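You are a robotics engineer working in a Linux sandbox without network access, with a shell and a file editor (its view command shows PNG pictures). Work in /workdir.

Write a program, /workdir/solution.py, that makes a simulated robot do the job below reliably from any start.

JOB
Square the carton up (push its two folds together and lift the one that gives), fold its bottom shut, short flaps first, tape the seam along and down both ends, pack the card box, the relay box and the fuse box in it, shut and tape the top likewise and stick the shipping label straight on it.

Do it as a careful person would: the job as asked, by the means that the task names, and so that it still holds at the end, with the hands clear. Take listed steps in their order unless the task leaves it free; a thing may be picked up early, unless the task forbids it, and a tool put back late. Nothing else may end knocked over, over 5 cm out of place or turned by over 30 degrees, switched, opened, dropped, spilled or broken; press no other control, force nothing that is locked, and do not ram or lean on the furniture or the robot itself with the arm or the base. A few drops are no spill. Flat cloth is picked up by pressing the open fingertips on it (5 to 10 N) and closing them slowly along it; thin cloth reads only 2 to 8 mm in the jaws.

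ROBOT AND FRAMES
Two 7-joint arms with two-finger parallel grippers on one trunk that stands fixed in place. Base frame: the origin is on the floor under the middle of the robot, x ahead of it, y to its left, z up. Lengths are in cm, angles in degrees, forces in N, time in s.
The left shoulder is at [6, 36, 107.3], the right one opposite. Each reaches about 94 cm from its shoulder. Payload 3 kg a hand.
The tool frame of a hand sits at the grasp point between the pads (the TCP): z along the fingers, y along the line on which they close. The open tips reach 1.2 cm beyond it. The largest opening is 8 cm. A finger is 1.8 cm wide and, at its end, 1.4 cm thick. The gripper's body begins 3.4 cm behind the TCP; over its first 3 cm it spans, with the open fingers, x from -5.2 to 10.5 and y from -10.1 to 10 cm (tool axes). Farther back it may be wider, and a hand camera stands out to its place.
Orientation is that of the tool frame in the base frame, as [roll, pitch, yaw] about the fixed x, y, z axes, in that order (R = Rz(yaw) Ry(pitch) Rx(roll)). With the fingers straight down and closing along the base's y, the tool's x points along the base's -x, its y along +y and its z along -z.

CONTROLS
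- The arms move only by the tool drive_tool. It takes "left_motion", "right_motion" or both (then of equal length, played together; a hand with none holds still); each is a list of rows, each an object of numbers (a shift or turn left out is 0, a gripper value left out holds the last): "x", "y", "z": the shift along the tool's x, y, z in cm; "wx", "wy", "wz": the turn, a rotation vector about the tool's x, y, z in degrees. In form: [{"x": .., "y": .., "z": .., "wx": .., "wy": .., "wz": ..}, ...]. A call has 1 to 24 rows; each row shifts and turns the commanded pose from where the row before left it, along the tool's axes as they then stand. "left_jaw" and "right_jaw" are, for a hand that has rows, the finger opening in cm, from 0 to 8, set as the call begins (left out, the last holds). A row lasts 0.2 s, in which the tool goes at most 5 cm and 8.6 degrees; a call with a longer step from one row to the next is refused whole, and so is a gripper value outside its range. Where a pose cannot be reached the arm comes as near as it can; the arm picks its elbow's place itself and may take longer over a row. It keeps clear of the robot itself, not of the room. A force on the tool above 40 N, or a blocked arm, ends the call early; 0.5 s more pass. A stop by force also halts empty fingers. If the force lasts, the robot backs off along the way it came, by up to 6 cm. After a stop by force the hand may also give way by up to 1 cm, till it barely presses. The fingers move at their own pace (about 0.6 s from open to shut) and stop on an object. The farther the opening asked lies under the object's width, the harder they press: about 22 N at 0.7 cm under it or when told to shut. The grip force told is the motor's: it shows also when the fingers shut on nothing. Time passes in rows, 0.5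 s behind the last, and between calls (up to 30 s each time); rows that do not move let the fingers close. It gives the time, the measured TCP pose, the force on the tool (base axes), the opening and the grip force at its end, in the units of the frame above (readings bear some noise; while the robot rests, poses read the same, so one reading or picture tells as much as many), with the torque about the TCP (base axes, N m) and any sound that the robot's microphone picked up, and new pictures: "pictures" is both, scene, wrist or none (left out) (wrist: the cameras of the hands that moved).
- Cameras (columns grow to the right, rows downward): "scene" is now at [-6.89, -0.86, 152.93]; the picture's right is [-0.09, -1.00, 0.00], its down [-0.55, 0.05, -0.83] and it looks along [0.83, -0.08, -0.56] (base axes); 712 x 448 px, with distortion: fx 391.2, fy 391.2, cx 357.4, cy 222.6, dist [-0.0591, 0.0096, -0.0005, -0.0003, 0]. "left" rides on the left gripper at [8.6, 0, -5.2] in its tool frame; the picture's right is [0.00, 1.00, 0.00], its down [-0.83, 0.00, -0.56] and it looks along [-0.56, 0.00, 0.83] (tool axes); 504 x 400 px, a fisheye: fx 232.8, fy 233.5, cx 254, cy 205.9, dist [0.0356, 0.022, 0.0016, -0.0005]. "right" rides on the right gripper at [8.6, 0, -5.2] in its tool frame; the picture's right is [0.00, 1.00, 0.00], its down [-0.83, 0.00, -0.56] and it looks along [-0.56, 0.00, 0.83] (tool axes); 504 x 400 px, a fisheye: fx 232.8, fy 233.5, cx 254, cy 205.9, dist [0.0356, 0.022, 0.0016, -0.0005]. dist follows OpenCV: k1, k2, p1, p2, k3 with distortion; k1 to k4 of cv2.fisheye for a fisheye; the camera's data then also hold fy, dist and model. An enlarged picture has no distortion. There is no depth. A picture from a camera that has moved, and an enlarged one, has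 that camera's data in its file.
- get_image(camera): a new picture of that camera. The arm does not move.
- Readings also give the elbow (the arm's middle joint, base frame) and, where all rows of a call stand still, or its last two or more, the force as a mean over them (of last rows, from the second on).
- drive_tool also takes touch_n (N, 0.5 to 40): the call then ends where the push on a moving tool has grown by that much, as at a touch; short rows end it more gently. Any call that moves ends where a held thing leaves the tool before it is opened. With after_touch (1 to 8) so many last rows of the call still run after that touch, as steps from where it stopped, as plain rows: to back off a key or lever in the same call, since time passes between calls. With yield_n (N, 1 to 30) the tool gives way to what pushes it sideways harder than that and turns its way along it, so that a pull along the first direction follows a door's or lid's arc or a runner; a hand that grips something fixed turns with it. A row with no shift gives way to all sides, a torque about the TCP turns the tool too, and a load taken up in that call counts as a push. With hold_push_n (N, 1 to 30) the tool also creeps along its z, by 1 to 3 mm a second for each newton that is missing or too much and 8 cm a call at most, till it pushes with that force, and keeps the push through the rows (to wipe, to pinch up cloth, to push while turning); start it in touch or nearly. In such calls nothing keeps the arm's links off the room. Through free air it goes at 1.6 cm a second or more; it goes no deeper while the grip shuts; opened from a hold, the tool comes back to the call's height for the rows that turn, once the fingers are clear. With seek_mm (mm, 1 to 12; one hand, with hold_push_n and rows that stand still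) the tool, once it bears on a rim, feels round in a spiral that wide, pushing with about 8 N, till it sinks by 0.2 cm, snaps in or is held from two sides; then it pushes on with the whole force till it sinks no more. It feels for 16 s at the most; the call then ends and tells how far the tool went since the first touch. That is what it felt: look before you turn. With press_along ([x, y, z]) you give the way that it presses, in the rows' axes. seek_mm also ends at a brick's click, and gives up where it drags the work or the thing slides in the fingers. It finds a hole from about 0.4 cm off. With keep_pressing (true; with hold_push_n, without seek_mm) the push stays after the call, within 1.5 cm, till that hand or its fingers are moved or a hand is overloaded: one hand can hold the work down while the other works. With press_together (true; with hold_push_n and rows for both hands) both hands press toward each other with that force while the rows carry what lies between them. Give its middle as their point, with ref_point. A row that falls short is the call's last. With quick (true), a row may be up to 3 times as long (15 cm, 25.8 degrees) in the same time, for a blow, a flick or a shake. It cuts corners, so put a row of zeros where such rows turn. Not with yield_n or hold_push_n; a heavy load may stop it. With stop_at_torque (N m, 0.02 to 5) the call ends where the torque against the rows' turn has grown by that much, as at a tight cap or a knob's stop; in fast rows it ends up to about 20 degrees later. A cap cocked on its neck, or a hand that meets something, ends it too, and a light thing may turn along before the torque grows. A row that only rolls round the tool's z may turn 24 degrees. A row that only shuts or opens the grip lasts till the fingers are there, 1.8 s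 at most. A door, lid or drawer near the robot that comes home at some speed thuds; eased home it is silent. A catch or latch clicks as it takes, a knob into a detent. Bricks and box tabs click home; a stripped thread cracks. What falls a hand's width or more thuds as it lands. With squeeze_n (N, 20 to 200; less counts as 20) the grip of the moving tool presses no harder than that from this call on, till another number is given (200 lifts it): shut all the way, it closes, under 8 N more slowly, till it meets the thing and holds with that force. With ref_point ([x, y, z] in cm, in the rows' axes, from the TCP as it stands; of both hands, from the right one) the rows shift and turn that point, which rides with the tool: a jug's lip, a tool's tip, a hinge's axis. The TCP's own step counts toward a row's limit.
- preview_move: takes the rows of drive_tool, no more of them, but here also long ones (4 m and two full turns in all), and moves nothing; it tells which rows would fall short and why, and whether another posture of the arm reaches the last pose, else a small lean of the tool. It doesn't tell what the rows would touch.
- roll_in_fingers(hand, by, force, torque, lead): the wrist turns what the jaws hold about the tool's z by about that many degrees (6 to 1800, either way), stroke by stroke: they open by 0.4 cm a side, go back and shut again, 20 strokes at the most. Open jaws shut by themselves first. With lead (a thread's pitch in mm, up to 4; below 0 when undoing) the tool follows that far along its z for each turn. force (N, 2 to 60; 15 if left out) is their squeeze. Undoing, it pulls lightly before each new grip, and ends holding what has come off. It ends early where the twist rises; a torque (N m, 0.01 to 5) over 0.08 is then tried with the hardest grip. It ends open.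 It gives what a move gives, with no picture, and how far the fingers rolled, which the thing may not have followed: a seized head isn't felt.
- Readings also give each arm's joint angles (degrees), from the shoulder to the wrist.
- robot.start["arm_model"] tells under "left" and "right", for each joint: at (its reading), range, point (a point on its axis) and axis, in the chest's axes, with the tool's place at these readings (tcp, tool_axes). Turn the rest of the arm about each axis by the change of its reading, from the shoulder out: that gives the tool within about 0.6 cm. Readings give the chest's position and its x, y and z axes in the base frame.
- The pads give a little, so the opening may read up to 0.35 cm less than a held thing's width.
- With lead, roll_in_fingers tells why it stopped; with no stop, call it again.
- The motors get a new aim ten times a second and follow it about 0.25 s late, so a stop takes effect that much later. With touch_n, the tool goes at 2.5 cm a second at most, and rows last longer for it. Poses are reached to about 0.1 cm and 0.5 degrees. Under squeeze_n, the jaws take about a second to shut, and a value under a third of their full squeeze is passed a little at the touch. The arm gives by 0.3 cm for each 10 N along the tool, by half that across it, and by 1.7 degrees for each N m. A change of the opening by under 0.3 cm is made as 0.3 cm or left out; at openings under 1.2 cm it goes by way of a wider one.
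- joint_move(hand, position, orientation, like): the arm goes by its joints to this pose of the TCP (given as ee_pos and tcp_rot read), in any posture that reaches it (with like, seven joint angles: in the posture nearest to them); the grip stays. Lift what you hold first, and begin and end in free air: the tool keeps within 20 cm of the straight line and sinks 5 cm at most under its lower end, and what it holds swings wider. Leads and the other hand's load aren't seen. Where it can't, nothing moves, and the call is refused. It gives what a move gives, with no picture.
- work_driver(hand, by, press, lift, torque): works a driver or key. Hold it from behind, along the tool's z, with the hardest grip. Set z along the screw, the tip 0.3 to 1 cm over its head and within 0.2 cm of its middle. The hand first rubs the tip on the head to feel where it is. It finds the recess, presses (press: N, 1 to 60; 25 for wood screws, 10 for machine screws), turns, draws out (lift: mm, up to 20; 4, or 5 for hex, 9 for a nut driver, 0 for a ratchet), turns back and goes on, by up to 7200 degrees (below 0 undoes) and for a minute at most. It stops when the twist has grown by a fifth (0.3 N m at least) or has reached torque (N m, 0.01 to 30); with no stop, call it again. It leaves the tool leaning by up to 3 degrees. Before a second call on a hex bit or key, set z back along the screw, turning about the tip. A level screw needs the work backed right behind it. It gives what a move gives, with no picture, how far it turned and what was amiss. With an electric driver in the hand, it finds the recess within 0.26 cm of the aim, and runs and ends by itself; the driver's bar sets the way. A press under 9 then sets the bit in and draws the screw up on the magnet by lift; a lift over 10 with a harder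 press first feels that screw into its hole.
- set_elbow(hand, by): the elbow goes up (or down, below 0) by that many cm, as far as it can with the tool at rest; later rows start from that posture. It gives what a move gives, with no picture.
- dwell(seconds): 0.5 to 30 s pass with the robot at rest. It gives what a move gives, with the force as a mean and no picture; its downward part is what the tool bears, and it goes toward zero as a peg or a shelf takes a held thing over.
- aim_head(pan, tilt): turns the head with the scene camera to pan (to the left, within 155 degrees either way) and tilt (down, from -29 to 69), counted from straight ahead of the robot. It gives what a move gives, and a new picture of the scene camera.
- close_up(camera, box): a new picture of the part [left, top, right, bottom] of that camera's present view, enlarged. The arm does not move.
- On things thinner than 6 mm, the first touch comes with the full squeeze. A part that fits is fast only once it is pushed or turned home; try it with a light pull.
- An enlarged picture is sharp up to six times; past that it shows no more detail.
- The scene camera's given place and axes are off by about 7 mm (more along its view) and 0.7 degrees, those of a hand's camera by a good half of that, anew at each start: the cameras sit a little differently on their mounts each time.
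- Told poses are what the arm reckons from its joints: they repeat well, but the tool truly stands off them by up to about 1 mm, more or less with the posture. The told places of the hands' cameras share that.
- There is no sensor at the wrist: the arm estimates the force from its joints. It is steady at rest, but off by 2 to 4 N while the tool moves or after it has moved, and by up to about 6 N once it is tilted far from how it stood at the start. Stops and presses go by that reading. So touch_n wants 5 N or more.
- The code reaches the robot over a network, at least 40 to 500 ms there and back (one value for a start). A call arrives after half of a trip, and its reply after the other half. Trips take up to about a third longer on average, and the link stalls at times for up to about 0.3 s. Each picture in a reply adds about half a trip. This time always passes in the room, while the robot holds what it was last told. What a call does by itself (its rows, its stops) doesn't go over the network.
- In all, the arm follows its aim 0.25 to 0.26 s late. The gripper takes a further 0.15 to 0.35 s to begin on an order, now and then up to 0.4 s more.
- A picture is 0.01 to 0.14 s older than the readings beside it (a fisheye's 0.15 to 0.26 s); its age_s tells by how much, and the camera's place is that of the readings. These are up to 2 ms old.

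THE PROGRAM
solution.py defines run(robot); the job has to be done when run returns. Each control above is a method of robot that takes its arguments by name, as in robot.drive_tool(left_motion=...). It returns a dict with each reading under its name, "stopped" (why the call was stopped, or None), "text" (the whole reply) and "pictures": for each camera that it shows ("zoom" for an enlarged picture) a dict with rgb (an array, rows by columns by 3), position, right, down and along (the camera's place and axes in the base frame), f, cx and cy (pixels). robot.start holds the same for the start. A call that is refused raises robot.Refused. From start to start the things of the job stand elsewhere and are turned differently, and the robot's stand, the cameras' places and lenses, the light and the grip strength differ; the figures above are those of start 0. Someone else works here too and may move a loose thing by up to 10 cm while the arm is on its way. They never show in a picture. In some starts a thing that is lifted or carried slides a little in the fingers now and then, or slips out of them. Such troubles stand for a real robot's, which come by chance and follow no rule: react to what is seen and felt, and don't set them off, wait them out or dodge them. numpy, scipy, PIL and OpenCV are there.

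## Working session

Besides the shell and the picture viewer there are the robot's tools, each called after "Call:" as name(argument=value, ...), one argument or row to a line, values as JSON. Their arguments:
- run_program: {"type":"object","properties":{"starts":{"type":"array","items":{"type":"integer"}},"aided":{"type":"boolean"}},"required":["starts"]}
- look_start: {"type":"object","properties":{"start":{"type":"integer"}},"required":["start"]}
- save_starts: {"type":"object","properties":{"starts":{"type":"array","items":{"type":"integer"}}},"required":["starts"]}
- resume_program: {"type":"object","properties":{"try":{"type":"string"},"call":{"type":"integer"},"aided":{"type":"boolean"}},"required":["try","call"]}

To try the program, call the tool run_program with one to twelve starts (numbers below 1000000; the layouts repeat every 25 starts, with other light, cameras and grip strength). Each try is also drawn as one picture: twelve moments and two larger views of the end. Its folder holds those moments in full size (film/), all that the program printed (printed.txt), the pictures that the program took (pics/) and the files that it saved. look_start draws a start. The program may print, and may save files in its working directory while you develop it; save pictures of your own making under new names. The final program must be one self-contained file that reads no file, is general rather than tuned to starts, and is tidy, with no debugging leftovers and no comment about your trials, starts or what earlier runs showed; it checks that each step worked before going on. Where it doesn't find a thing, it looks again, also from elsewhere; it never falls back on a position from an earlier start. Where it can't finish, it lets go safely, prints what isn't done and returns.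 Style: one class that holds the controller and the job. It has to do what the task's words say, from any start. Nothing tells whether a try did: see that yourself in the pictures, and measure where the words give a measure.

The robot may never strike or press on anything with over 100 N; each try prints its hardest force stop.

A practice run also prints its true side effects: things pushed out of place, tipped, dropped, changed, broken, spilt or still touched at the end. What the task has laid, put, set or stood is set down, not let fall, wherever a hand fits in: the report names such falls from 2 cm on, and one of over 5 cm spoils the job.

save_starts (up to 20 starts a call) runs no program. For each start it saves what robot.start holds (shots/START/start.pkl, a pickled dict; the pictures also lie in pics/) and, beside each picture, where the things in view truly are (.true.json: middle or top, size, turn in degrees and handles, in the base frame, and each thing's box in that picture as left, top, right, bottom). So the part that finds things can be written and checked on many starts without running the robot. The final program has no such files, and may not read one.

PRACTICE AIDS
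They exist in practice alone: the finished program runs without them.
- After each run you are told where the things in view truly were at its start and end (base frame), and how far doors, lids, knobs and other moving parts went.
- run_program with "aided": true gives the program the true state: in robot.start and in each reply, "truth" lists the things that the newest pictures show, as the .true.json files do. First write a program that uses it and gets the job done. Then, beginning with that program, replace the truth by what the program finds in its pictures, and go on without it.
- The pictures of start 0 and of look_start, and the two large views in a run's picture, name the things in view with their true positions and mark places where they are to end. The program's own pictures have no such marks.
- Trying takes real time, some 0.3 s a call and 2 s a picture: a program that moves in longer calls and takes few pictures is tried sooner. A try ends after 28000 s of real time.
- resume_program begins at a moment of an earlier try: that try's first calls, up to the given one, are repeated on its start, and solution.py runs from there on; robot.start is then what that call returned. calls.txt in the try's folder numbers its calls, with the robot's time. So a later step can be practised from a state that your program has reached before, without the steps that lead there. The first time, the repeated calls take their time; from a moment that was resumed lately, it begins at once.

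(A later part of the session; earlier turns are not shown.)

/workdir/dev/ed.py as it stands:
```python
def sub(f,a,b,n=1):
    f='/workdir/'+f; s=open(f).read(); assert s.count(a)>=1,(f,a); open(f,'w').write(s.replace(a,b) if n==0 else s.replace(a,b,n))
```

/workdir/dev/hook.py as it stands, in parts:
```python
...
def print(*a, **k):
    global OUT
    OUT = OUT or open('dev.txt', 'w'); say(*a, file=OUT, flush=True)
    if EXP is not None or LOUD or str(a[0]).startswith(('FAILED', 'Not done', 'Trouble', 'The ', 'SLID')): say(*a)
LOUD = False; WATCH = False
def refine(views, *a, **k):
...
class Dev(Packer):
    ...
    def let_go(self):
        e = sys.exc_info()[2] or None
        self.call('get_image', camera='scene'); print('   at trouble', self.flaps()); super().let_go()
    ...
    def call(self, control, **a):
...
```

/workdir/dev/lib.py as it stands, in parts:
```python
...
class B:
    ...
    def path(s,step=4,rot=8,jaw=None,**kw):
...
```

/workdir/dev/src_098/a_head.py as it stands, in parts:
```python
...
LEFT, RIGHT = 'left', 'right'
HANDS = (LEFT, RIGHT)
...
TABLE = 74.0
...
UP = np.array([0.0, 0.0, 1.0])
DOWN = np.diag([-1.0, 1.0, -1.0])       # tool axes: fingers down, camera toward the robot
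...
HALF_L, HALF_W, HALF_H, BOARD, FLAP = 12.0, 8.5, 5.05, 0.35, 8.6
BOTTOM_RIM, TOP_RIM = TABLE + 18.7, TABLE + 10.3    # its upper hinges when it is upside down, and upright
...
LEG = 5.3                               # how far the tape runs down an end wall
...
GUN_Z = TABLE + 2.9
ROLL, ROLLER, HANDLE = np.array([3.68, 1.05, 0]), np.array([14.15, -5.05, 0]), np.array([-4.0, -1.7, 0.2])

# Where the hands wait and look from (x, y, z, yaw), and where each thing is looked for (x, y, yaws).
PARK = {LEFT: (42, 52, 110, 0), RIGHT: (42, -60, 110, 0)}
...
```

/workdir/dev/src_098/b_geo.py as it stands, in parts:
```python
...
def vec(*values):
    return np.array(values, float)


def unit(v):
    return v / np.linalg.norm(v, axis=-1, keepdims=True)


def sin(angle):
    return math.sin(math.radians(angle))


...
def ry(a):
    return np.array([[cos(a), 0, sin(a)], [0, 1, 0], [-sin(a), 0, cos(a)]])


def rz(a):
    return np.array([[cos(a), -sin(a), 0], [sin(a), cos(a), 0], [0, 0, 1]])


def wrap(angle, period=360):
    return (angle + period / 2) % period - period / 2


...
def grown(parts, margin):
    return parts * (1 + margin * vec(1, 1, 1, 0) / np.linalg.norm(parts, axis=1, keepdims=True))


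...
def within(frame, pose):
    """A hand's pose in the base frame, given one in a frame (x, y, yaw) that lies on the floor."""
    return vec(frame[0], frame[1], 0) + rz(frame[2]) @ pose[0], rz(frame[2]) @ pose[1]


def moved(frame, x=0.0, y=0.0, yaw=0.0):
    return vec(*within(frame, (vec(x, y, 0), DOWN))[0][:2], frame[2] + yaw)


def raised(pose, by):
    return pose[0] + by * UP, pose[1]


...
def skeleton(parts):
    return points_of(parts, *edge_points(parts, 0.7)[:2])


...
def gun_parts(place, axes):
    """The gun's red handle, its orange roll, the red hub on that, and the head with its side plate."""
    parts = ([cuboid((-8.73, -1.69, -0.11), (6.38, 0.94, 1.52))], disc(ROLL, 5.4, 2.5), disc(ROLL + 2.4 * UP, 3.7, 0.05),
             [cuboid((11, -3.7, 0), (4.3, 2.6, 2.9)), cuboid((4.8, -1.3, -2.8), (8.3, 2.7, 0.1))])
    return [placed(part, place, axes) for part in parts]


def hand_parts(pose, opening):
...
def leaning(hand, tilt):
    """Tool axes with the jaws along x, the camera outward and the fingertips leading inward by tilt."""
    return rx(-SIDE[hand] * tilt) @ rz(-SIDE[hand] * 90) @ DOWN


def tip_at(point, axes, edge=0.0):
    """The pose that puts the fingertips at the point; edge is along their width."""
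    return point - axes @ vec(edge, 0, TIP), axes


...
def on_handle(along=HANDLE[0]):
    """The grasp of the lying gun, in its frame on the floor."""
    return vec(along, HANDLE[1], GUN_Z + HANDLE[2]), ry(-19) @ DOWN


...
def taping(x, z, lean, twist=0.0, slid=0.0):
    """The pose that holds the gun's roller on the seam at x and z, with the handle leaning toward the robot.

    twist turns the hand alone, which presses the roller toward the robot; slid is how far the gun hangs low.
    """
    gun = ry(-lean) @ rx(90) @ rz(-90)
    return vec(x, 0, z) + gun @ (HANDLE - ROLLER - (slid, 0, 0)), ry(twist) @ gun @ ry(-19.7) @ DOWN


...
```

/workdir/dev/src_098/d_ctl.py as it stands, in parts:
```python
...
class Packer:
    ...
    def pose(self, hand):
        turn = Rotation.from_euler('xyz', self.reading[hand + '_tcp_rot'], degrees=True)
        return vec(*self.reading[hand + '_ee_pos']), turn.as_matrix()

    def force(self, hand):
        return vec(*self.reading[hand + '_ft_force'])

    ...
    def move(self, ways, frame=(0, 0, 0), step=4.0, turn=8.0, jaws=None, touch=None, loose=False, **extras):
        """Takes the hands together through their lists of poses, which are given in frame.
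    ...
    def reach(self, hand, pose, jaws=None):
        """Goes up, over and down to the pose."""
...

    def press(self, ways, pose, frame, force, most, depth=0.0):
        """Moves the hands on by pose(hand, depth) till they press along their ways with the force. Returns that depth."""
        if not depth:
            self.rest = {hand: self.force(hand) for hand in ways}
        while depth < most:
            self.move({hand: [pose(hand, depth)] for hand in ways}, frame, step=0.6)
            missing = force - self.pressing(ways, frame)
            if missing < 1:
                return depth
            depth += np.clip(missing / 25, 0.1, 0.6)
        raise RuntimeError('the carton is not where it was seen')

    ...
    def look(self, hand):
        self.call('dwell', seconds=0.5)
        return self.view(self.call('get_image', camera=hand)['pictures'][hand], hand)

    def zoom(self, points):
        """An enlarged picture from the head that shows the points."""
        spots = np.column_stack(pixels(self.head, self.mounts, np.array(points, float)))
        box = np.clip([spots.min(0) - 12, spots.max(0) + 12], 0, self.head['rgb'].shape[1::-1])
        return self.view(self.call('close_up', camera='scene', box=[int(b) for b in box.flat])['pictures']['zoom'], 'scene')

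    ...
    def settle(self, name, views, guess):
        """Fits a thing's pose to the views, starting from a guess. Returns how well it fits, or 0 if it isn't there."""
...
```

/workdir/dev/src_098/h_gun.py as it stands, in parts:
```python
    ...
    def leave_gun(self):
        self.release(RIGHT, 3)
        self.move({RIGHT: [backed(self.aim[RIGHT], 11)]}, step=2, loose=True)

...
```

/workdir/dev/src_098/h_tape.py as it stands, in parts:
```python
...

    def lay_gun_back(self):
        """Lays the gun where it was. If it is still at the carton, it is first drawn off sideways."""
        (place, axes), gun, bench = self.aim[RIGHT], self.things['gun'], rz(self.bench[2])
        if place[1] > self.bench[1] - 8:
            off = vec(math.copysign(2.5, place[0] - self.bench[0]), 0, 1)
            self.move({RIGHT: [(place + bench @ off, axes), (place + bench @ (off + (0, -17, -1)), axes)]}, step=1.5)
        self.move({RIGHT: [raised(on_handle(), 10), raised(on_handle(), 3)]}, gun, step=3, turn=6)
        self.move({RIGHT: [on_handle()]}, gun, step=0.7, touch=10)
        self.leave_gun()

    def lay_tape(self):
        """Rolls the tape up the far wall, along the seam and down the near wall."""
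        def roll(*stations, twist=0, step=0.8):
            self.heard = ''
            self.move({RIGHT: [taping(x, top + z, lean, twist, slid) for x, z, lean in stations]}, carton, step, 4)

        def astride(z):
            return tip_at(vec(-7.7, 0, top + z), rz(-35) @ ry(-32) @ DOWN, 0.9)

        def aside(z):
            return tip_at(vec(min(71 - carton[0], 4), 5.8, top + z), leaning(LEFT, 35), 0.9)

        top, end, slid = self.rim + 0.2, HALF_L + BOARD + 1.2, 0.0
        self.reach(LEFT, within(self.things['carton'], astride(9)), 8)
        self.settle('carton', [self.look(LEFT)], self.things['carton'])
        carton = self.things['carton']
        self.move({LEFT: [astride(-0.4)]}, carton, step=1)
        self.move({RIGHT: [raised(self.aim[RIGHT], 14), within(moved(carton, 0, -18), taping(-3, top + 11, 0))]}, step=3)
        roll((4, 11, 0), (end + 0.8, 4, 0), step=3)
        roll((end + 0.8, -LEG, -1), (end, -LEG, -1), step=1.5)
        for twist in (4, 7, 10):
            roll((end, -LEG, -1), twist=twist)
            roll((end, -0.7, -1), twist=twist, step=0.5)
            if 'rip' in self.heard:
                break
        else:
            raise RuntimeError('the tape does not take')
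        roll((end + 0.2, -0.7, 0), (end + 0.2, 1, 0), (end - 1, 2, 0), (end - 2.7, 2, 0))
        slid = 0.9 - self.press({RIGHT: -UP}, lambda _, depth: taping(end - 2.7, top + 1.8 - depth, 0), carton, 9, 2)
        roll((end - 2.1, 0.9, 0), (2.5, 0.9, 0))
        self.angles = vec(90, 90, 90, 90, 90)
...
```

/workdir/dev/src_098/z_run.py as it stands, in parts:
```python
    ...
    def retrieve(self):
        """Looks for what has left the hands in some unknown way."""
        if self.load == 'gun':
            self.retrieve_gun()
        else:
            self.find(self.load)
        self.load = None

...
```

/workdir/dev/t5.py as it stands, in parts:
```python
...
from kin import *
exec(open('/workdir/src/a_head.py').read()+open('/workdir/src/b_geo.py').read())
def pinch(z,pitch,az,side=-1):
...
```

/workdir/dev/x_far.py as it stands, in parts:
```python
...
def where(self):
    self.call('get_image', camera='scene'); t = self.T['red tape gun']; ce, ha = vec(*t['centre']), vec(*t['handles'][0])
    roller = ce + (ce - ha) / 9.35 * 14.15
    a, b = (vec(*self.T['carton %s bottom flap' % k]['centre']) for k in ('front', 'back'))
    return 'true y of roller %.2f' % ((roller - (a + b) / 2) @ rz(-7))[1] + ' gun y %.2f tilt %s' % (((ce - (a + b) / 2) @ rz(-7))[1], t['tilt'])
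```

```bash
cd /workdir; cp -r src dev/src_105; python3 - <<'E'
import sys; sys.path.insert(0,'dev')
from ed import sub
s=open('src/h_tape.py').read()
i=s.index('    def lay_gun_back(self):')
s=s[:i]+'''    def lay_gun_back(self):
        """Draws the gun off the carton to the side, which parts the tape, and lays it where it was."""
        (place, axes), gun = self.aim[RIGHT], self.things['gun']
        if place[1] > self.bench[1] - 8:
            rise, upright = TABLE + 7.8 + LEG - self.rim, axes[2, 0] > 0.7
            shifts = ((0, 0, 8), (-8, -20, 12)) if upright else ((-2, 0, 0), (-2, -14, rise), (8, -20, rise))
            self.move({RIGHT: [(place + rz(self.things['carton'][2]) @ shift, axes) for shift in shifts]}, step=1.8)
        self.move({RIGHT: [raised(on_handle(), 10), raised(on_handle(), 3)]}, gun, step=3, turn=6)
        self.move({RIGHT: [on_handle()]}, gun, step=0.7, touch=10)
        self.leave_gun()

    def roller_drift(self):
        """How far the roller hangs to the left of its place in the hand, going by the tilt of the handle."""
        def shapes(trial):
            sagged = gun @ ry(trial[2])
            return [(gun_parts(place + gun @ (trial[0], 0, trial[1]) - sagged @ HANDLE, sagged)[0], 'red')]

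        place, axes = self.pose(RIGHT)
        gun = axes @ HOLD.T
        view = self.zoom(skeleton(grown(shapes(np.zeros(3))[0][0], 2)))
        (_, out, sag), share = refine([view], self.mounts, shapes, np.zeros(3), (1, 0.5, 5), (1.5, 0.6, 0.3),
                                      grown(hand_parts((place, axes), 2.2), 0.3))
        print('DRIFT', out, sag, share, (ROLLER - HANDLE)[0] * sin(sag) - out)
        return (ROLLER - HANDLE)[0] * sin(sag) - out if share > 0.5 else 0

    def lay_tape(self):
        """Rolls the tape up the far wall, along the seam and down the near wall, while the left hand holds the carton."""
        def roll(*stations, twist=0, step=0.8):
            self.heard = ''
            self.move({RIGHT: [taping(x, top + z, lean, twist, slid) for x, z, lean in stations]}, lane, step, 4)

        def astride(z):
            return tip_at(vec(-7.7, 0, top + z), rz(-35) @ ry(-32) @ DOWN, 0.9)

        def aside(z):
            return tip_at(vec(min(71 - carton[0], 4), 5.8, top + z), leaning(LEFT, 35), 0.9)

        top, end, slid = self.rim + 0.2, HALF_L + BOARD + 1.2, 0.0
        self.reach(LEFT, within(self.things['carton'], astride(9)), 8)
        self.settle('carton', [self.look(LEFT)], self.things['carton'])
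        carton = lane = self.things['carton']
        self.move({LEFT: [astride(-0.4)]}, carton, step=1)
        self.move({RIGHT: [raised(self.aim[RIGHT], 14), within(moved(carton, 0, -18), taping(-3, top + 11, 0))]}, step=3)
        roll((4, 11, 0), (end + 0.8, 4, 0), step=3)
        # The tape is heard to unwind once it has taken on the wall.
        for twist, left in ((4, 0.2), (7, 0.4), (7, 1), (10, -0.2)):
            roll((end + 0.8, -LEG, -1), step=1.5)
            lane = moved(carton, 0, left - self.roller_drift())
            roll((end + 0.8, -LEG, -1), (end, -LEG, -1))
            self.where('in')
            roll((end, -LEG, -1), twist=twist)
            self.where('twisted')
            roll((end, -0.7, -1), twist=twist, step=0.5)
            self.where('up')
            if 'rip' in self.heard:
                break
            roll((end + 0.8, -0.7, -1))
        else:
            raise RuntimeError('the tape does not take')
        roll((end + 0.2, -0.7, 0), (end + 0.2, 1, 0), (end - 1, 2, 0), (end - 2.7, 2, 0))
        lane = moved(carton, 0, -self.roller_drift())
        slid = 0.9 - self.press({RIGHT: -UP}, lambda _, depth: taping(end - 2.7, top + 1.8 - depth, 0), lane, 9, 2)
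        self.where('top')
        roll((end - 2.1, 0.9, 0), (2.5, 0.9, 0))
        self.where('mid')
        self.angles = vec(90, 90, 90, 90, 90)
        self.move({LEFT: [astride(4), (vec(-7, 12, top + 8), rz(-55) @ ry(-32) @ DOWN), aside(5)]}, carton)
        self.move({LEFT: [aside(-0.5)]}, carton, step=1, jaws=6)
        roll((-4, 0.9, 0), (2 - end, 0.9, 10))
        self.where('end')
        roll(*[(1.5 - end, 1.6, lean) for lean in (15, 30, 45, 60, 75, 90)], (-end - 0.4, 1, 97), (-end - 0.4, -1, 97), step=2)
        inward = self.press({RIGHT: vec(1, 0, 0)}, lambda _, depth: taping(depth - end - 0.4, top - 1, 97, 0, slid),
                            lane, 8, 2.5, slack=4)
        self.where('near')
        roll((inward - end - 0.4, -LEG, 97), step=0.5)
        self.where('down')
'''
open('src/h_tape.py','w').write(s)
sub('src/b_geo.py',"ry(twist) @ gun @ ry(-19.7) @ DOWN","ry(twist) @ gun @ HOLD")
sub('src/a_head.py',"np.array([-4.0, -1.7, 0.2])\n","np.array([-4.0, -1.7, 0.2])\nHOLD = Rotation.from_euler('y', -19.7, degrees=True).as_matrix() @ DOWN     # the axes of the hand that holds it\n")
sub('src/d_ctl.py','''    def press(self, ways, pose, frame, force, most, depth=0.0):
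        """Moves the hands on by pose(hand, depth) till they press along their ways with the force. Returns that depth."""
''','''    def press(self, ways, pose, frame, force, most, depth=0.0, slack=1.0):
        """Moves the hands on by pose(hand, depth) till they press along their ways with the force. Returns that depth.

        Past half of the most depth, a force that is short by slack will do.
        """
''')
sub('src/d_ctl.py',"            if missing < 1:\n","            if missing < (slack if depth > most / 2 else 1):\n")
sub('src/z_run.py','''        if self.load == 'gun':
''','''        if any(map(self.holds, HANDS)):
            self.let_go()
        if self.load == 'gun':
''')
E
cat >> dev/hook.py <<'E'
def _where(self, tag=''):
    heard = self.heard
    self.call('get_image', camera='scene'); t = self.T.get('red tape gun')
    if not t: return
    ce, ha = vec(*t['centre']), vec(*t['handles'][0]); p, R = self.pose(RIGHT); G = R @ HOLD.T
    u = ce - ha - G[:, 1] * ((ce - ha) @ G[:, 1]); roller = ce + unit(u) * 14.15 - 5.05 * G[:, 1]
    w = 'bottom' if self.rim == BOTTOM_RIM else 'top'
    a, b = (vec(*self.T['carton %s %s flap' % (k, w)]['centre']) for k in ('front', 'back'))
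    yaw = wrap(self.T['carton']['yaw'], 180)
    print('WHERE', tag, 'roller', ((roller - (a + b) / 2) @ rz(yaw)).round(2), 'true drift %.2f' % -((roller - p) @ G[:, 2] + 0.2), self.force(RIGHT).round(1), heard.count('rip'), 'snap' in heard); self.heard = heard
Dev.where = _where
E
sed -i "s/'The ', 'SLID'))/'The ', 'SLID', 'WHERE', 'DRIFT'))/" dev/hook.py; ls runs/099_start33/*.pkl; python3 dev/build.py dev 7 099_start33 6
```

```text
runs/099_start33/at.pkl
runs/099_start33/state1.pkl
runs/099_start33/state2.pkl
runs/099_start33/state3.pkl
runs/099_start33/state4.pkl
runs/099_start33/state5.pkl
runs/099_start33/state6.pkl
resume 099_start33 call 184
1785 lines
```

Call:
resume_program(
  try="099_start33",
  call=184,
  aided=true,
)

```text
start 33: the program ran to its end; ended at 711 s after 297 calls; force stops 0; side effects: none; picture: runs/106_start33/film.png
truly, at the start (base frame, cm): carton middle [73.1, -32.5, 74.2], turned -78.0 degrees; card box middle [66.6, 8.6, 75.8], turned -179.0 degrees; carton inside top [68.7, -33.5, 82.8], turned -78.0 degrees; relay box middle [62.1, -2.2, 75.4], turned 4.0 degrees; fuse box middle [81.5, 12.0, 75.6], turned 134.0 degrees; shipping label middle [86.8, -3.4, 81.5], turned -98.0 degrees; carton left bottom flap middle [63.5, -31.0, 74.9], turned to 0.0 degrees (shut 90.0, open 0.0); carton front bottom flap middle [63.9, -34.5, 74.2], turned to 0.0 degrees (shut 90.0, open 0.0); carton left wall middle [72.3, -29.1, 74.9], turned to 2.0 degrees (shut 90.0, open 0.0); carton back bottom flap middle [67.5, -51.1, 75.2], turned to 0.0 degrees (shut 90.0, open 0.0); carton left top flap middle [81.1, -27.2, 74.9], turned to 0.0 degrees (shut 90.0, open 0.0); carton front top flap middle [82.2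, -30.5, 74.2], turned to 0.0 degrees (shut 90.0, open 0.0); carton back wall middle [76.7, -49.1, 75.2], turned to 178.0 degrees (shut 90.0, open 0.0)
truly, at the end (base frame, cm): carton middle [68.7, -11.7, 87.6], turned 169.0 degrees; card box middle [66.8, 25.1, 75.8], turned -180.0 degrees; carton inside top [67.0, -20.3, 92.1], turned 169.0 degrees; relay box middle [82.2, 22.2, 75.4], turned -1.0 degrees; fuse box middle [81.5, 12.0, 75.6], turned 134.0 degrees; shipping label middle [86.8, -3.4, 81.5], turned -98.0 degrees; carton back bottom flap middle [65.6, -25.4, 95.4], turned to 52.3 degrees (shut 90.0, open 0.0); carton back wall middle [65.0, -28.7, 87.6], turned to 91.6 degrees (shut 90.0, open 0.0)
truly, parts that move: carton left bottom flap turns from 90 (shut) to 0 (open) degrees: 0 at the start, 0 to 166.6 on the way, 88.6 at the end; carton front bottom flap turns from 90 (shut) to 0 (open) degrees: 0 at the start, 0 to 90.3 on the way, 52.2 at the end; carton left wall turns from 90 (shut) to 0 (open) degrees: 2 at the start, 2 to 130.8 on the way, 88.4 at the end; carton back bottom flap turns from 90 (shut) to 0 (open) degrees: 0 at the start, -0.2 to 90.3 on the way, 52.3 at the end; carton left top flap turns from 90 (shut) to 0 (open) degrees: 0 at the start, 0 to 0 on the way, 0 at the end; carton front top flap turns from 90 (shut) to 0 (open) degrees: 0 at the start, 0 to 3.6 on the way, 1.6 at the end; carton back wall turns from 90 (shut) to 0 (open) degrees: 178 at the start, 49.2 to 178 on the way, 91.6 at the end; carton back top flap turns from 90 (shut) to 0 (open) degrees: 0 at the start, -0.4 to 0.7 on the way, 0 at the end
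False
WHERE up roller [12.76 -0.52 -0.28] true drift -0.46 [ 5.4 -1.6 -5.3] 0 False
DRIFT 0.053352543202590925 0.11656574345509063 0.8571428571428571 -0.016427191942387377
WHERE in roller [13.53 -0.79 -5.24] true drift -0.81 [ 5.  -0.9 -5.3] 0 False
WHERE twisted roller [12.08 -0.58 -4.66] true drift -0.53 [ 4.5 -2.6 -5.2] 0 False
WHERE up roller [11.98 -0.48 -0.12] true drift -0.53 [ 3.9 -1.9 -4.5] 0 False
DRIFT 0.0787725328778673 -0.1224596547077921 0.8541666666666666 -0.11756493712834157
WHERE in roller [13.57 -0.16 -5.52] true drift -0.86 [ 4.3 -0.8 -3.3] 0 False
WHERE twisted roller [12.1  -0.07 -4.98] true drift -0.85 [ 5.4 -1.6 -3.1] 0 False
WHERE up roller [12.05 -0.1  -0.45] true drift -0.82 [ 5.4 -1.7 -5.1] 0 False
DRIFT 0.17355128717351037 -1.1646886597965362 0.8518518518518519 -0.542472760245422
WHERE in roller [13.57 -0.87 -5.81] true drift -0.83 [ 6.1 -0.3 -3. ] 0 False
WHERE twisted roller [11.39 -1.03 -4.87] true drift -1.07 [ 7.  -1.8 -3.2] 0 False
WHERE up roller [11.3  -0.79 -0.24] true drift -0.89 [ 4.6 -1.1 -5.3] 0 False
Trouble: the tape does not take
DRIFT 0.14590716410701693 -0.7896494808577597 0.8444444444444444 -0.39604224366490887
WHERE in roller [13.56 -0.69 -4.96] true drift -0.65 [ 3.1 -1.1 -4. ] 0 False
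WHERE twisted roller [12.97 -0.65 -4.78] true drift -0.55 [ 6.4 -0.8 -4.3] 1 False
WHERE up roller [12.9  -0.81 -0.15] true drift -0.68 [ 4.7  0.  -4.9] 0 False
DRIFT 0.13886667832585362 -0.6745718824250395 0.8541666666666666 -0.35255077367104226
WHERE in roller [13.57 -0.61 -5.07] true drift -0.81 [ 2.9 -0.5 -2.9] 0 False
WHERE twisted roller [12.35 -0.67 -4.59] true drift -0.78 [ 6.8 -1.2 -3.5] 0 False
WHERE up roller [12.35 -0.67  0.05] true drift -0.78 [ 4.9 -0.9 -4.1] 0 False
DRIFT 0.16357276118218791 -0.695267246630028 0.8541666666666666 -0.38381220883391354
WHERE in roller [13.71 -0.01 -5.27] true drift -0.81 [ 1.8 -2.2 -4.2] 0 False
WHERE twisted roller [12.38 -0.01 -4.8 ] true drift -0.73 [ 6.  -2.1 -2.7] 0 False
WHERE up roller [12.3   0.08 -0.31] true drift -0.74 [ 5.6 -0.3 -5.1] 0 False
DRIFT 0.17575301688041883 -0.6617484233497433 0.851063829787234 -0.38537520822475324
WHERE in roller [13.71 -1.26 -5.46] true drift -0.74 [ 1.2 -1.3 -3.4] 0 False
WHERE twisted roller [11.67 -1.1  -4.61] true drift -0.66 [ 5.9  0.7 -2.9] 0 False
WHERE up roller [11.62 -1.23 -0.08] true drift -0.87 [ 4.  -0.3 -4.4] 0 False
Trouble: the tape does not take
FAILED tape the bottom RuntimeError('given up') [('work', 1746)]
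end at stage 6
```

```bash
cd /workdir; grep -v "^   \(flap\|search\)" runs/106_start33/dev.txt | cut -c1-190 | head -90
```

```text
   fit carton s [ 68.1 -19.8  -7.6  88.3  46.2  90.4  45.4  90. ] 0.78 err [-0.1  0.1  0.4]
   fit gun s [ 75.6 -74.5 -11.3] 0.96 
   fit gun r [ 75.7 -74.6 -11.5] 0.97 err [ 0.3 -0.1 -0.5]
   fit carton l [ 67.7 -20.   -7.8  90.9  48.7  90.1  45.1  90. ] 0.75 err [-0.5 -0.2  0.2]
   fit roller_drift s [-0.3  0.1 -0.7] 0.85 
DRIFT 0.13307359370942592 -0.7408183134910593 0.8478260869565217 -0.3677414499862801
WHERE in roller [13.54 -0.77 -5.19] true drift -0.75 [ 2.1 -0.8 -4. ] 0 False
WHERE twisted roller [12.91 -0.88 -4.87] true drift -0.73 [ 4.8 -0.9 -4.5] 1 False
WHERE up roller [12.82 -0.65 -0.34] true drift -0.51 [ 6.  -0.3 -3.9] 0 False
   fit roller_drift s [-0.2  0.2 -0.8] 0.85 
DRIFT 0.15675104404744836 -0.7767523315241832 0.851063829787234 -0.40280098168723233
WHERE in roller [13.59 -0.33 -5.29] true drift -0.54 [ 3.4 -0.1 -5.4] 0 False
   slid #215 red tape gun [-0.2  0.4 -0.2] ['tape1333', 'lay_tape1390', 'roll1369']
WHERE twisted roller [12.24 -0.8  -4.67] true drift -0.91 [ 6.3  0.6 -3.7] 0 False
WHERE up roller [12.17 -0.7  -0.14] true drift -0.85 [ 5.2 -1.  -4. ] 0 False
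   slid #219 red tape gun [-0.3 -0.4  0.1] ['tape1333', 'lay_tape1396', 'roll1369']
   fit roller_drift s [ 0.   0.1 -0.9] 0.86 
DRIFT 0.1413508898231305 -0.9193571919383925 0.8571428571428571 -0.43256984437525575
WHERE in roller [13.63 -0.11 -5.48] true drift -0.88 [ 2.8  0.  -3.3] 0 False
WHERE twisted roller [12.36 -0.05 -5.07] true drift -0.90 [ 5.3 -1.  -3.1] 0 False
   slid #226 red tape gun [0.1 0.5 0. ] ['tape1333', 'lay_tape1392', 'roll1369']
WHERE up roller [12.26  0.03 -0.43] true drift -0.84 [ 4.8 -0.3 -3.9] 0 False
   slid #228 red tape gun [-0.4 -0.4  0. ] ['tape1333', 'lay_tape1396', 'roll1369']
   fit roller_drift s [ 0.3  0.2 -0.8] 0.86 
DRIFT 0.1726756218743841 -0.8067668102795922 0.86 -0.4282325559249168
WHERE in roller [13.52 -1.35 -5.66] true drift -1.00 [ 3.1  0.3 -4.4] 0 False
   slid #233 red tape gun [ 0.2  0.7 -0.1] ['tape1333', 'lay_tape1390', 'roll1369']
WHERE twisted roller [11.57 -1.38 -4.88] true drift -0.99 [ 5.7 -1.6 -3.3] 0 False
WHERE up roller [11.48 -1.3  -0.33] true drift -1.00 [ 5.4 -1.5 -4.8] 0 False
   slid #237 red tape gun [-0.6 -0.7  0. ] ['tape1333', 'lay_tape1396', 'roll1369']
   raised #242 [('traced', 1741), ('tape', 1333), ('lay_tape', 1398)]
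Trouble: the tape does not take
   at trouble bw=92 bb=89 fb=89 lb=90 rb=90 lw=88 rw=88 bt=-0 ft=2 lt=0 rt=0
   fit carton s [ 67.2 -20.2 -12.3  88.2  45.4  90.2  51.6  90. ] 0.82 err [-0.3  0.1 -0.3]
   fit carton l+r [ 67.1 -20.3 -14.8  87.7  44.7  90.   44.4  90. ] 0.77 err [-0.4  0.  -2.8]
   fit carton s [ 67.8 -20.   -6.7  90.3  53.2  90.3  51.2  90. ] 0.78 err [0.1 0.1 0.3]
   fit gun s [ 76.7 -74.8 -11.4] 0.97 err [ 0.2 -0.  -0.4]
   fit gun r [ 76.8 -74.9 -11.6] 0.96 err [ 0.3 -0.1 -0.6]
   fit carton l [ 67.8 -20.2  -7.2  90.9  53.3  90.1  40.1  90. ] 0.70 err [ 0.1 -0.2 -0.2]
   fit roller_drift s [-0.3  0.1 -0.7] 0.85 
DRIFT 0.1291560391335592 -0.7228113940895773 0.851063829787234 -0.35812017813891506
WHERE in roller [13.71 -0.45 -5.07] true drift -0.53 [ 2.2 -0.5 -4.1] 0 False
WHERE twisted roller [13.15 -0.54 -4.91] true drift -0.59 [ 5.2 -0.3 -4.6] 0 False
WHERE up roller [13.09 -0.6  -0.28] true drift -0.60 [ 4.  -0.7 -5.3] 0 False
   fit roller_drift s [-0.2  0.1 -0.8] 0.85 
DRIFT 0.143661217821096 -0.7842264856737546 0.851063829787234 -0.392078577857158
WHERE in roller [13.61 -0.29 -5.24] true drift -0.69 [ 0.8  0.1 -4.6] 0 False
   slid #299 red tape gun [-0.2  0.5 -0.1] ['tape1333', 'lay_tape1390', 'roll1369']
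WHERE twisted roller [12.41 -0.34 -4.77] true drift -0.57 [ 5.4 -0.2 -3.7] 1 False
WHERE up roller [12.39 -0.48 -0.15] true drift -0.56 [ 4.2  0.7 -4.3] 0 False
   slid #303 red tape gun [-0.2 -0.4  0. ] ['tape1333', 'lay_tape1396', 'roll1369']
   fit roller_drift s [-0.   0.2 -0.9] 0.88 
DRIFT 0.1870999557630839 -0.9100504270334169 0.875 -0.4753711145291396
WHERE in roller [13.76  0.15 -5.45] true drift -0.63 [ 1.   0.1 -5.4] 0 False
WHERE twisted roller [12.43  0.1  -4.98] true drift -0.63 [ 6.   0.1 -2.5] 0 False
WHERE up roller [12.38  0.2  -0.33] true drift -0.66 [ 5.2 -1.2 -4.5] 0 False
   fit roller_drift s [ 0.2  0.2 -0.8] 0.85 
DRIFT 0.20100993317303875 -0.8436924453864223 0.8478260869565217 -0.4682628552600028
WHERE in roller [13.68 -1.18 -5.65] true drift -0.86 [ 2.2 -0.1 -4.7] 0 False
   slid #317 red tape gun [-0.1  0.6 -0. ] ['tape1333', 'lay_tape1390', 'roll1369']
WHERE twisted roller [11.82 -1.12 -4.81] true drift -0.60 [ 5.8 -0.5 -3.6] 0 False
WHERE up roller [11.78 -1.25 -0.19] true drift -0.76 [ 4.3 -0.5 -4.2] 0 False
   slid #321 red tape gun [-0.5 -0.6  0.1] ['tape1333', 'lay_tape1396', 'roll1369']
   raised #326 [('traced', 1741), ('tape', 1333), ('lay_tape', 1398)]
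Trouble: the tape does not take
   at trouble bw=90 bb=89 fb=89 lb=90 rb=90 lw=90 rw=90 bt=-0 ft=1 lt=0 rt=0
   fit carton s [ 67.1 -20.1 -10.5  89.5  46.2  90.3  51.2  90. ] 0.80 err [0.  0.1 0.5]
   fit gun s [ 77.7 -75.  -11.5] 0.97 err [0.2 0.  0.5]
   fit gun r [ 77.8 -75.1 -11.7] 0.98 err [ 0.3 -0.1  0.3]
   fit carton l [ 66.5 -20.2 -10.8  93.2  53.8  90.1  40.7  90. ] 0.77 err [-0.5 -0.   0.2]
   fit roller_drift s [-0.3  0.1 -0.6] 0.85 
DRIFT 0.05347097421125606 -0.5585159193016026 0.8541666666666666 -0.23039331440682814
WHERE in roller [13.63 -0.49 -5.13] true drift -0.55 [ 5.8 -1.1 -4. ] 0 False
WHERE twisted roller [12.85 -0.55 -4.82] true drift -0.47 [ 6.1 -1.6 -3.5] 1 False
WHERE up roller [12.76 -0.52 -0.28] true drift -0.46 [ 5.4 -1.6 -5.3] 0 False
   fit roller_drift s [-0.1  0.1  0.1] 0.86 
DRIFT 0.053352543202590925 0.11656574345509063 0.8571428571428571 -0.016427191942387377
WHERE in roller [13.53 -0.79 -5.24] true drift -0.81 [ 5.  -0.9 -5.3] 0 False
   slid #363 red tape gun [-0.2  0.6 -0.1] ['tape1333', 'lay_tape1390', 'roll1369']
WHERE twisted roller [12.08 -0.58 -4.66] true drift -0.53 [ 4.5 -2.6 -5.2] 0 False
WHERE up roller [11.98 -0.48 -0.12] true drift -0.53 [ 3.9 -1.9 -4.5] 0 False
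   slid #367 red tape gun [-0.3 -0.5  0.1] ['tape1333', 'lay_tape1396', 'roll1369']
   fit roller_drift s [ 0.1  0.1 -0.1] 0.85 
DRIFT 0.0787725328778673 -0.1224596547077921 0.8541666666666666 -0.11756493712834157
WHERE in roller [13.57 -0.16 -5.52] true drift -0.86 [ 4.3 -0.8 -3.3] 0 False
WHERE twisted roller [12.1  -0.07 -4.98] true drift -0.85 [ 5.4 -1.6 -3.1] 0 False
   slid #374 red tape gun [ 0.1  0.5 -0.1] ['tape1333', 'lay_tape1392', 'roll1369']
WHERE up roller [12.05 -0.1  -0.45] true drift -0.82 [ 5.4 -1.7 -5.1] 0 False
   slid #376 red tape gun [-0.4 -0.4 -0. ] ['tape1333', 'lay_tape1396', 'roll1369']
   fit roller_drift s [ 0.4  0.2 -1.2] 0.85 
```

View /workdir/runs/106_start33/film.png

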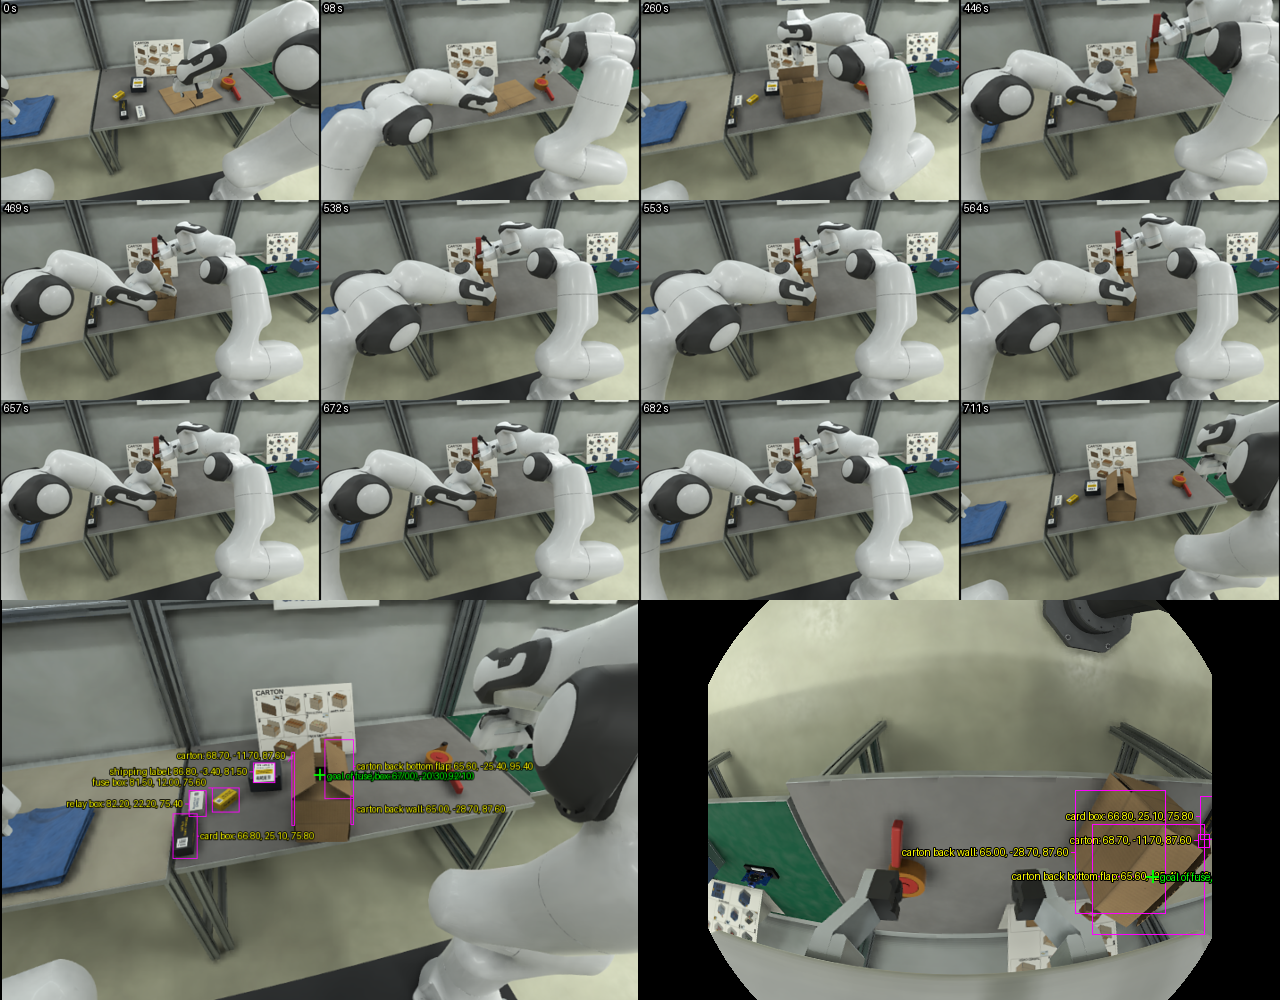

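```bash
cd /workdir; cat dev/tapes.py; for r in 099_start25 099_start44 099_start27; do echo $r; grep -A1 "lay_tape" runs/$r/log.txt | grep -v '^--' | sed -n 1,28p | sed 's/q\[.*//; s/<tape:[0-9]*//' | cut -c1-150; done
```

```text
import sys,re,glob,numpy as np
for d in sorted(glob.glob('/workdir/runs/%s*'%sys.argv[1])):
    rows=[]
    for l in open(d+'/log.txt'):
        if l[0]==' ':
            if rows: rows[-1]['h']+=('R' if 'rip' in l else '')+('S' if 'snap' in l else '')+('O' if 'out of reach' in l else '')
            continue
        m=re.match(r'(\d+) (\w) (\S+) (\w) \[(.*?)\] F\[(.*?)\] M\[(.*?)\] w(\S+)',l)
        rows.append(dict(n=int(m[1]),c=m[3],hand=m[4],p=np.array(m[5].split(),float),F=np.array(m[6].split(),float),w=float(m[8]),h=''))
    out='';last=-9
    for i,r in enumerate(rows):
        if 'lay_tape' not in r['c'] or r['c'].startswith(('swing','reach')): continue
        if r['n']-last>5 and out: print(d[-7:],out); out=''
        last=r['n']; nxt=rows[i+1]['c'] if i+1<len(rows) else ''
        if r['hand']=='l': out+=' L%d'%r['F'][2] if r['F'][2]>3 else ''
        elif r['c'].startswith('press'):
            if not rows[i-1]['c'].startswith('press'): p0=rows[i-1]['p']; F0=rows[i-1]['F']; hh=''
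            hh+=r['h']
            if not nxt.startswith('press'): k=0 if r['p'][0]<60 else 2; out+=' P(%.1f %d>%d%s)'%(abs(r['p']-p0)[k],F0[k],r['F'][k],hh)
        else: out+=' %d%s'%(r['F'][0],r['h'])
    print(d[-7:],out)
099_start25
242 j swing:657<reach:674<lay_tape:1359 l [ 59.9 -19.3 107.9] F[ 1. -2.  0.] M[0.05, -0.01, 0.12] w5.99 
243 d reach:679<lay_tape:1359 l [ 59.9 -19.4 103.4] F[ 2. -1.  1.] M[-0.07, 0.28, 0.02] w7.99 
246 d lay_tape:1362<traced:1712 l [ 60.3 -19.1  94.7] F[ 3. -1. 11.] M[-0.1, 0.25, 0.06] w7.94 
247 d lay_tape:1363<traced:1712 r [ 65.9 -38.1 122. ] F[ 2.  0. -7.] M[0.33, -0.41, 0.28] w2.19 
248 d roll:1350<lay_tape:1364 r [ 85.4 -22.4 115.1] F[ 1. -1. -6.] M[0.35, -0.39, 0.24] w2.19 
249 d roll:1350<lay_tape:1365 r [ 85.  -22.3 105.7] F[ 2. -0. -6.] M[0.32, -0.35, 0.25] w2.19 
250 d roll:1350<lay_tape:1367 r [ 85.1 -22.3 105.8] F[ 7. -1. -7.] M[0.21, -1.26, 0.38] w2.21 
      > heard: rip
251 d roll:1350<lay_tape:1368 r [ 85.1 -22.3 110.3] F[ 6. -2. -6.] M[0.28, -1.14, 0.22] w2.21 
      > heard: rip
252 d roll:1350<lay_tape:1373 r [ 82.  -21.9 113. ] F[ 1. -1. -6.] M[0.5, -0.35, 0.2] w2.19 
253 d press:699<lay_tape:1374 r [ 82.  -21.9 112.8] F[ 1. -2. -6.] M[0.47, -0.36, 0.22] w2.19 
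254 d press:699<lay_tape:1374 r [ 82.  -21.8 112.5] F[ 1. -1. -6.] M[0.32, -0.37, 0.3] w2.19 
255 d press:699<lay_tape:1374 r [ 81.9 -21.9 112.2] F[ 2. -1. -1.] M[0.36, -0.26, 0.33] w2.19 
      > heard: rip
256 d press:699<lay_tape:1374 r [ 81.9 -21.9 112.2] F[ 2. -1.  2.] M[0.37, -0.24, 0.31] w2.19 
257 d press:699<lay_tape:1374 r [ 81.9 -21.9 112.2] F[ 2. -1.  3.] M[0.37, -0.22, 0.34] w2.19 
258 d roll:1350<lay_tape:1375 r [ 73.6 -20.8 112.2] F[ 3. -1.  7.] M[0.55, -0.1, 0.36] w2.19 
      > heard: rip, rip
259 d lay_tape:1377<traced:1712 l [ 71.7 -14.6  99.5] F[1. 1. 0.] M[-0.36, 0.13, -0.04] w7.99 
260 d lay_tape:1378<traced:1712 l [ 71.7 -14.6  94.3] F[-1.  0.  8.] M[0.0, 0.13, 0.01] w5.99 
261 d roll:1350<lay_tape:1379 r [ 56.6 -18.8 112.5] F[ 4. -1.  6.] M[0.43, -0.52, 0.38] w2.19 
      > heard: rip, rip, rip, rip
262 d roll:1350<lay_tape:1380 r [ 35.7 -16.1  94.9] F[ 2. -2. -5.] M[0.29, -0.29, 0.51] w2.19 
263 d roll:1350<lay_tape:1380 r [ 35.7 -16.2  92.9] F[-1. -1. -5.] M[0.22, -0.37, 0.49] w2.19 
264 d press:699<lay_tape:1381 r [ 35.7 -16.2  92.9] F[-1. -1. -6.] M[0.24, -0.32, 0.5] w2.19 
265 d press:699<lay_tape:1381 r [ 35.9 -16.2  92.9] F[-4. -2. -6.] M[0.24, -0.31, 0.35] w2.19 
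      > heard: rip
099_start44
206 j swing:657<reach:674<lay_tape:1359 l [ 59.9 -19.5 107.9] F[ 0.  1. -2.] M[-0.01, 0.13, -0.28] w5.96 
207 d reach:679<lay_tape:1359 l [ 59.8 -19.5 103.4] F[-0.  0. -1.] M[0.2, 0.26, -0.26] w7.98 
210 d lay_tape:1362<traced:1712 l [ 60.2 -19.4  94.7] F[-3.  0.  9.] M[0.11, -0.14, -0.24] w7.92 
211 d lay_tape:1363<traced:1712 r [ 65.9 -38.3 122. ] F[  2.   0. -10.] M[0.71, 0.21, 0.09] w2.21 
212 d roll:1350<lay_tape:1364 r [ 85.3 -22.6 115. ] F[ 0.  1. -9.] M[0.67, 0.11, -0.02] w2.21 
213 d roll:1350<lay_tape:1365 r [ 84.8 -22.5 105.6] F[  1.   1. -10.] M[0.77, 0.09, 0.03] w2.21 
214 d roll:1350<lay_tape:1367 r [ 85.  -22.7 105.8] F[ 6.  1. -9.] M[0.52, -0.81, -0.13] w2.23 
      > heard: rip
215 d roll:1350<lay_tape:1368 r [ 85.  -22.6 110.2] F[  6.   2. -10.] M[0.58, -0.73, -0.05] w2.23 
      > heard: rip
216 d roll:1350<lay_tape:1373 r [ 81.8 -22.2 113. ] F[ 1.  1. -9.] M[0.83, 0.11, -0.06] w2.21 
217 d press:699<lay_tape:1374 r [ 81.8 -22.1 112.8] F[ 0.  1. -8.] M[0.55, -0.01, 0.02] w2.21 
218 d press:699<lay_tape:1374 r [ 81.8 -22.1 112.5] F[ 1.  0. -8.] M[0.54, 0.18, 0.13] w2.21 
219 d press:699<lay_tape:1374 r [ 81.8 -22.1 112.3] F[ 1.  0. -2.] M[0.6, 0.2, 0.01] w2.21 
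      > heard: rip
220 d press:699<lay_tape:1374 r [ 81.8 -22.2 112.3] F[1. 0. 1.] M[0.63, 0.21, 0.0] w2.21 
221 d roll:1350<lay_tape:1375 r [ 73.6 -21.2 112.3] F[ 3.  1. -0.] M[0.97, 0.2, 0.09] w2.21 
      > heard: rip, rip
222 d lay_tape:1377<traced:1712 l [ 71.7 -14.8  99.5] F[-1.  1. -1.] M[-0.1, -0.08, -0.21] w7.98 
223 d lay_tape:1378<traced:1712 l [ 71.7 -14.9  94.4] F[-3.  1. 10.] M[0.01, 0.01, -0.01] w5.96 
224 d roll:1350<lay_tape:1379 r [ 56.3 -19.1 112.6] F[ 2.  2. -0.] M[0.79, 0.07, 0.2] w2.21 
      > heard: rip, rip, rip, rip
225 d roll:1350<lay_tape:1380 r [ 35.3 -16.4  95. ] F[  1.   2. -11.] M[1.05, 0.01, 0.03] w2.21 
226 d roll:1350<lay_tape:1380 r [ 35.3 -16.5  92.9] F[  2.   1. -11.] M[0.81, 0.16, 0.11] w2.21 
227 d press:699<lay_tape:1381 r [ 35.4 -16.5  92.9] F[  1.   2. -11.] M[0.94, 0.14, 0.07] w2.21 
228 d press:699<lay_tape:1381 r [ 35.7 -16.5  93. ] F[  1.   2. -11.] M[0.96, 0.11, -0.06] w2.21 
229 d press:699<lay_tape:1381 r [ 35.9 -16.6  93. ] F[ -2.   2. -10.] M[0.86, 0.11, 0.01] w2.21 
230 d press:699<lay_tape:1381 r [ 36.  -16.6  92.9] F[ -6.   2. -10.] M[0.75, 0.11, 0.02] w2.21 
099_start27
196 j swing:657<reach:674<lay_tape:1359 l [ 59.3 -19.3 107.9] F[ 4. -1. -0.] M[0.07, 0.61, -0.09] w5.99 
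197 d reach:679<lay_tape:1359 l [ 59.3 -19.3 103.3] F[ 2. -1.  1.] M[0.3, 0.39, -0.03] w7.98 
200 d lay_tape:1362<traced:1712 l [ 59.3 -19.6  94.7] F[ 2. -2.  9.] M[0.15, 0.31, 0.07] w7.92 
201 d lay_tape:1363<traced:1712 r [ 65.7 -38.4 122. ] F[ 1. -2. -4.] M[-0.23, -0.05, 0.14] w2.20 
202 d roll:1350<lay_tape:1364 r [ 84.5 -21.8 115. ] F[ 1. -1. -4.] M[-0.07, 0.09, 0.5] w2.20 
203 d roll:1350<lay_tape:1365 r [ 84.  -21.8 105.7] F[ 1. -1. -4.] M[-0.24, -0.18, 0.05] w2.20 
      > heard: rip
204 d roll:1350<lay_tape:1367 r [ 84.2 -21.9 105.8] F[ 7. -1. -3.] M[-0.13, -1.02, 0.48] w2.22 
205 d roll:1350<lay_tape:1368 r [ 84.2 -21.9 110.3] F[ 4. -1. -3.] M[-0.23, -0.94, -0.04] w2.22 
      > heard: rip
206 d roll:1350<lay_tape:1373 r [ 81.  -21.5 113. ] F[-0. -1. -4.] M[-0.13, -0.06, 0.15] w2.20 
207 d press:699<lay_tape:1374 r [ 81.  -21.4 112.8] F[ 0. -1. -3.] M[-0.2, 0.07, 0.16] w2.20 
208 d press:699<lay_tape:1374 r [ 80.9 -21.4 112.4] F[-0. -1. -3.] M[-0.18, 0.01, 0.17] w2.20 
209 d press:699<lay_tape:1374 r [ 81.  -21.5 112.4] F[ 0. -0.  3.] M[-0.21, 0.05, -0.01] w2.20 
      > heard: rip
210 d press:699<lay_tape:1374 r [ 81.  -21.5 112.2] F[ 1. -0.  4.] M[-0.2, 0.2, 0.09] w2.20 
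211 d press:699<lay_tape:1374 r [ 81.  -21.5 112.1] F[ 1. -0.  5.] M[-0.27, 0.15, 0.04] w2.20 
212 d roll:1350<lay_tape:1375 r [ 72.5 -20.8 112. ] F[ 2. -1.  5.] M[-0.2, 0.06, 0.23] w2.20 
      > heard: rip, rip
213 d lay_tape:1377<traced:1712 l [ 71.3 -14.7  99.5] F[ 2.  1. -1.] M[-0.01, 0.04, -0.18] w7.98 
214 d lay_tape:1378<traced:1712 l [ 71.3 -14.7  94.3] F[ 0. -2.  8.] M[0.26, 0.08, 0.13] w5.97 
215 d roll:1350<lay_tape:1379 r [ 55.4 -19.5 112.4] F[ 2. -0.  5.] M[-0.16, -0.19, 0.14] w2.20 
      > heard: rip, rip, rip, rip
216 d roll:1350<lay_tape:1380 r [ 35.  -17.6  95.6] F[-1. -1. -4.] M[0.05, 0.1, 0.01] w2.20 
      > right hand out of reach, approached as far as the arm can: row 24 (row 24: joint 4 at its end (1 is at the shoulder); short by 0.8 cm and 1.0 
217 d roll:1350<lay_tape:1380 r [ 35.  -17.7  93.5] F[-1. -0. -4.] M[-0.09, -0.08, 0.11] w2.20 
218 d press:699<lay_tape:1381 r [ 35.  -17.7  93.5] F[-1. -0. -4.] M[-0.07, -0.09, 0.12] w2.20 
219 d press:699<lay_tape:1381 r [ 35.2 -17.7  93.6] F[-4. -0. -5.] M[0.0, 0.0, 0.11] w2.20 
```

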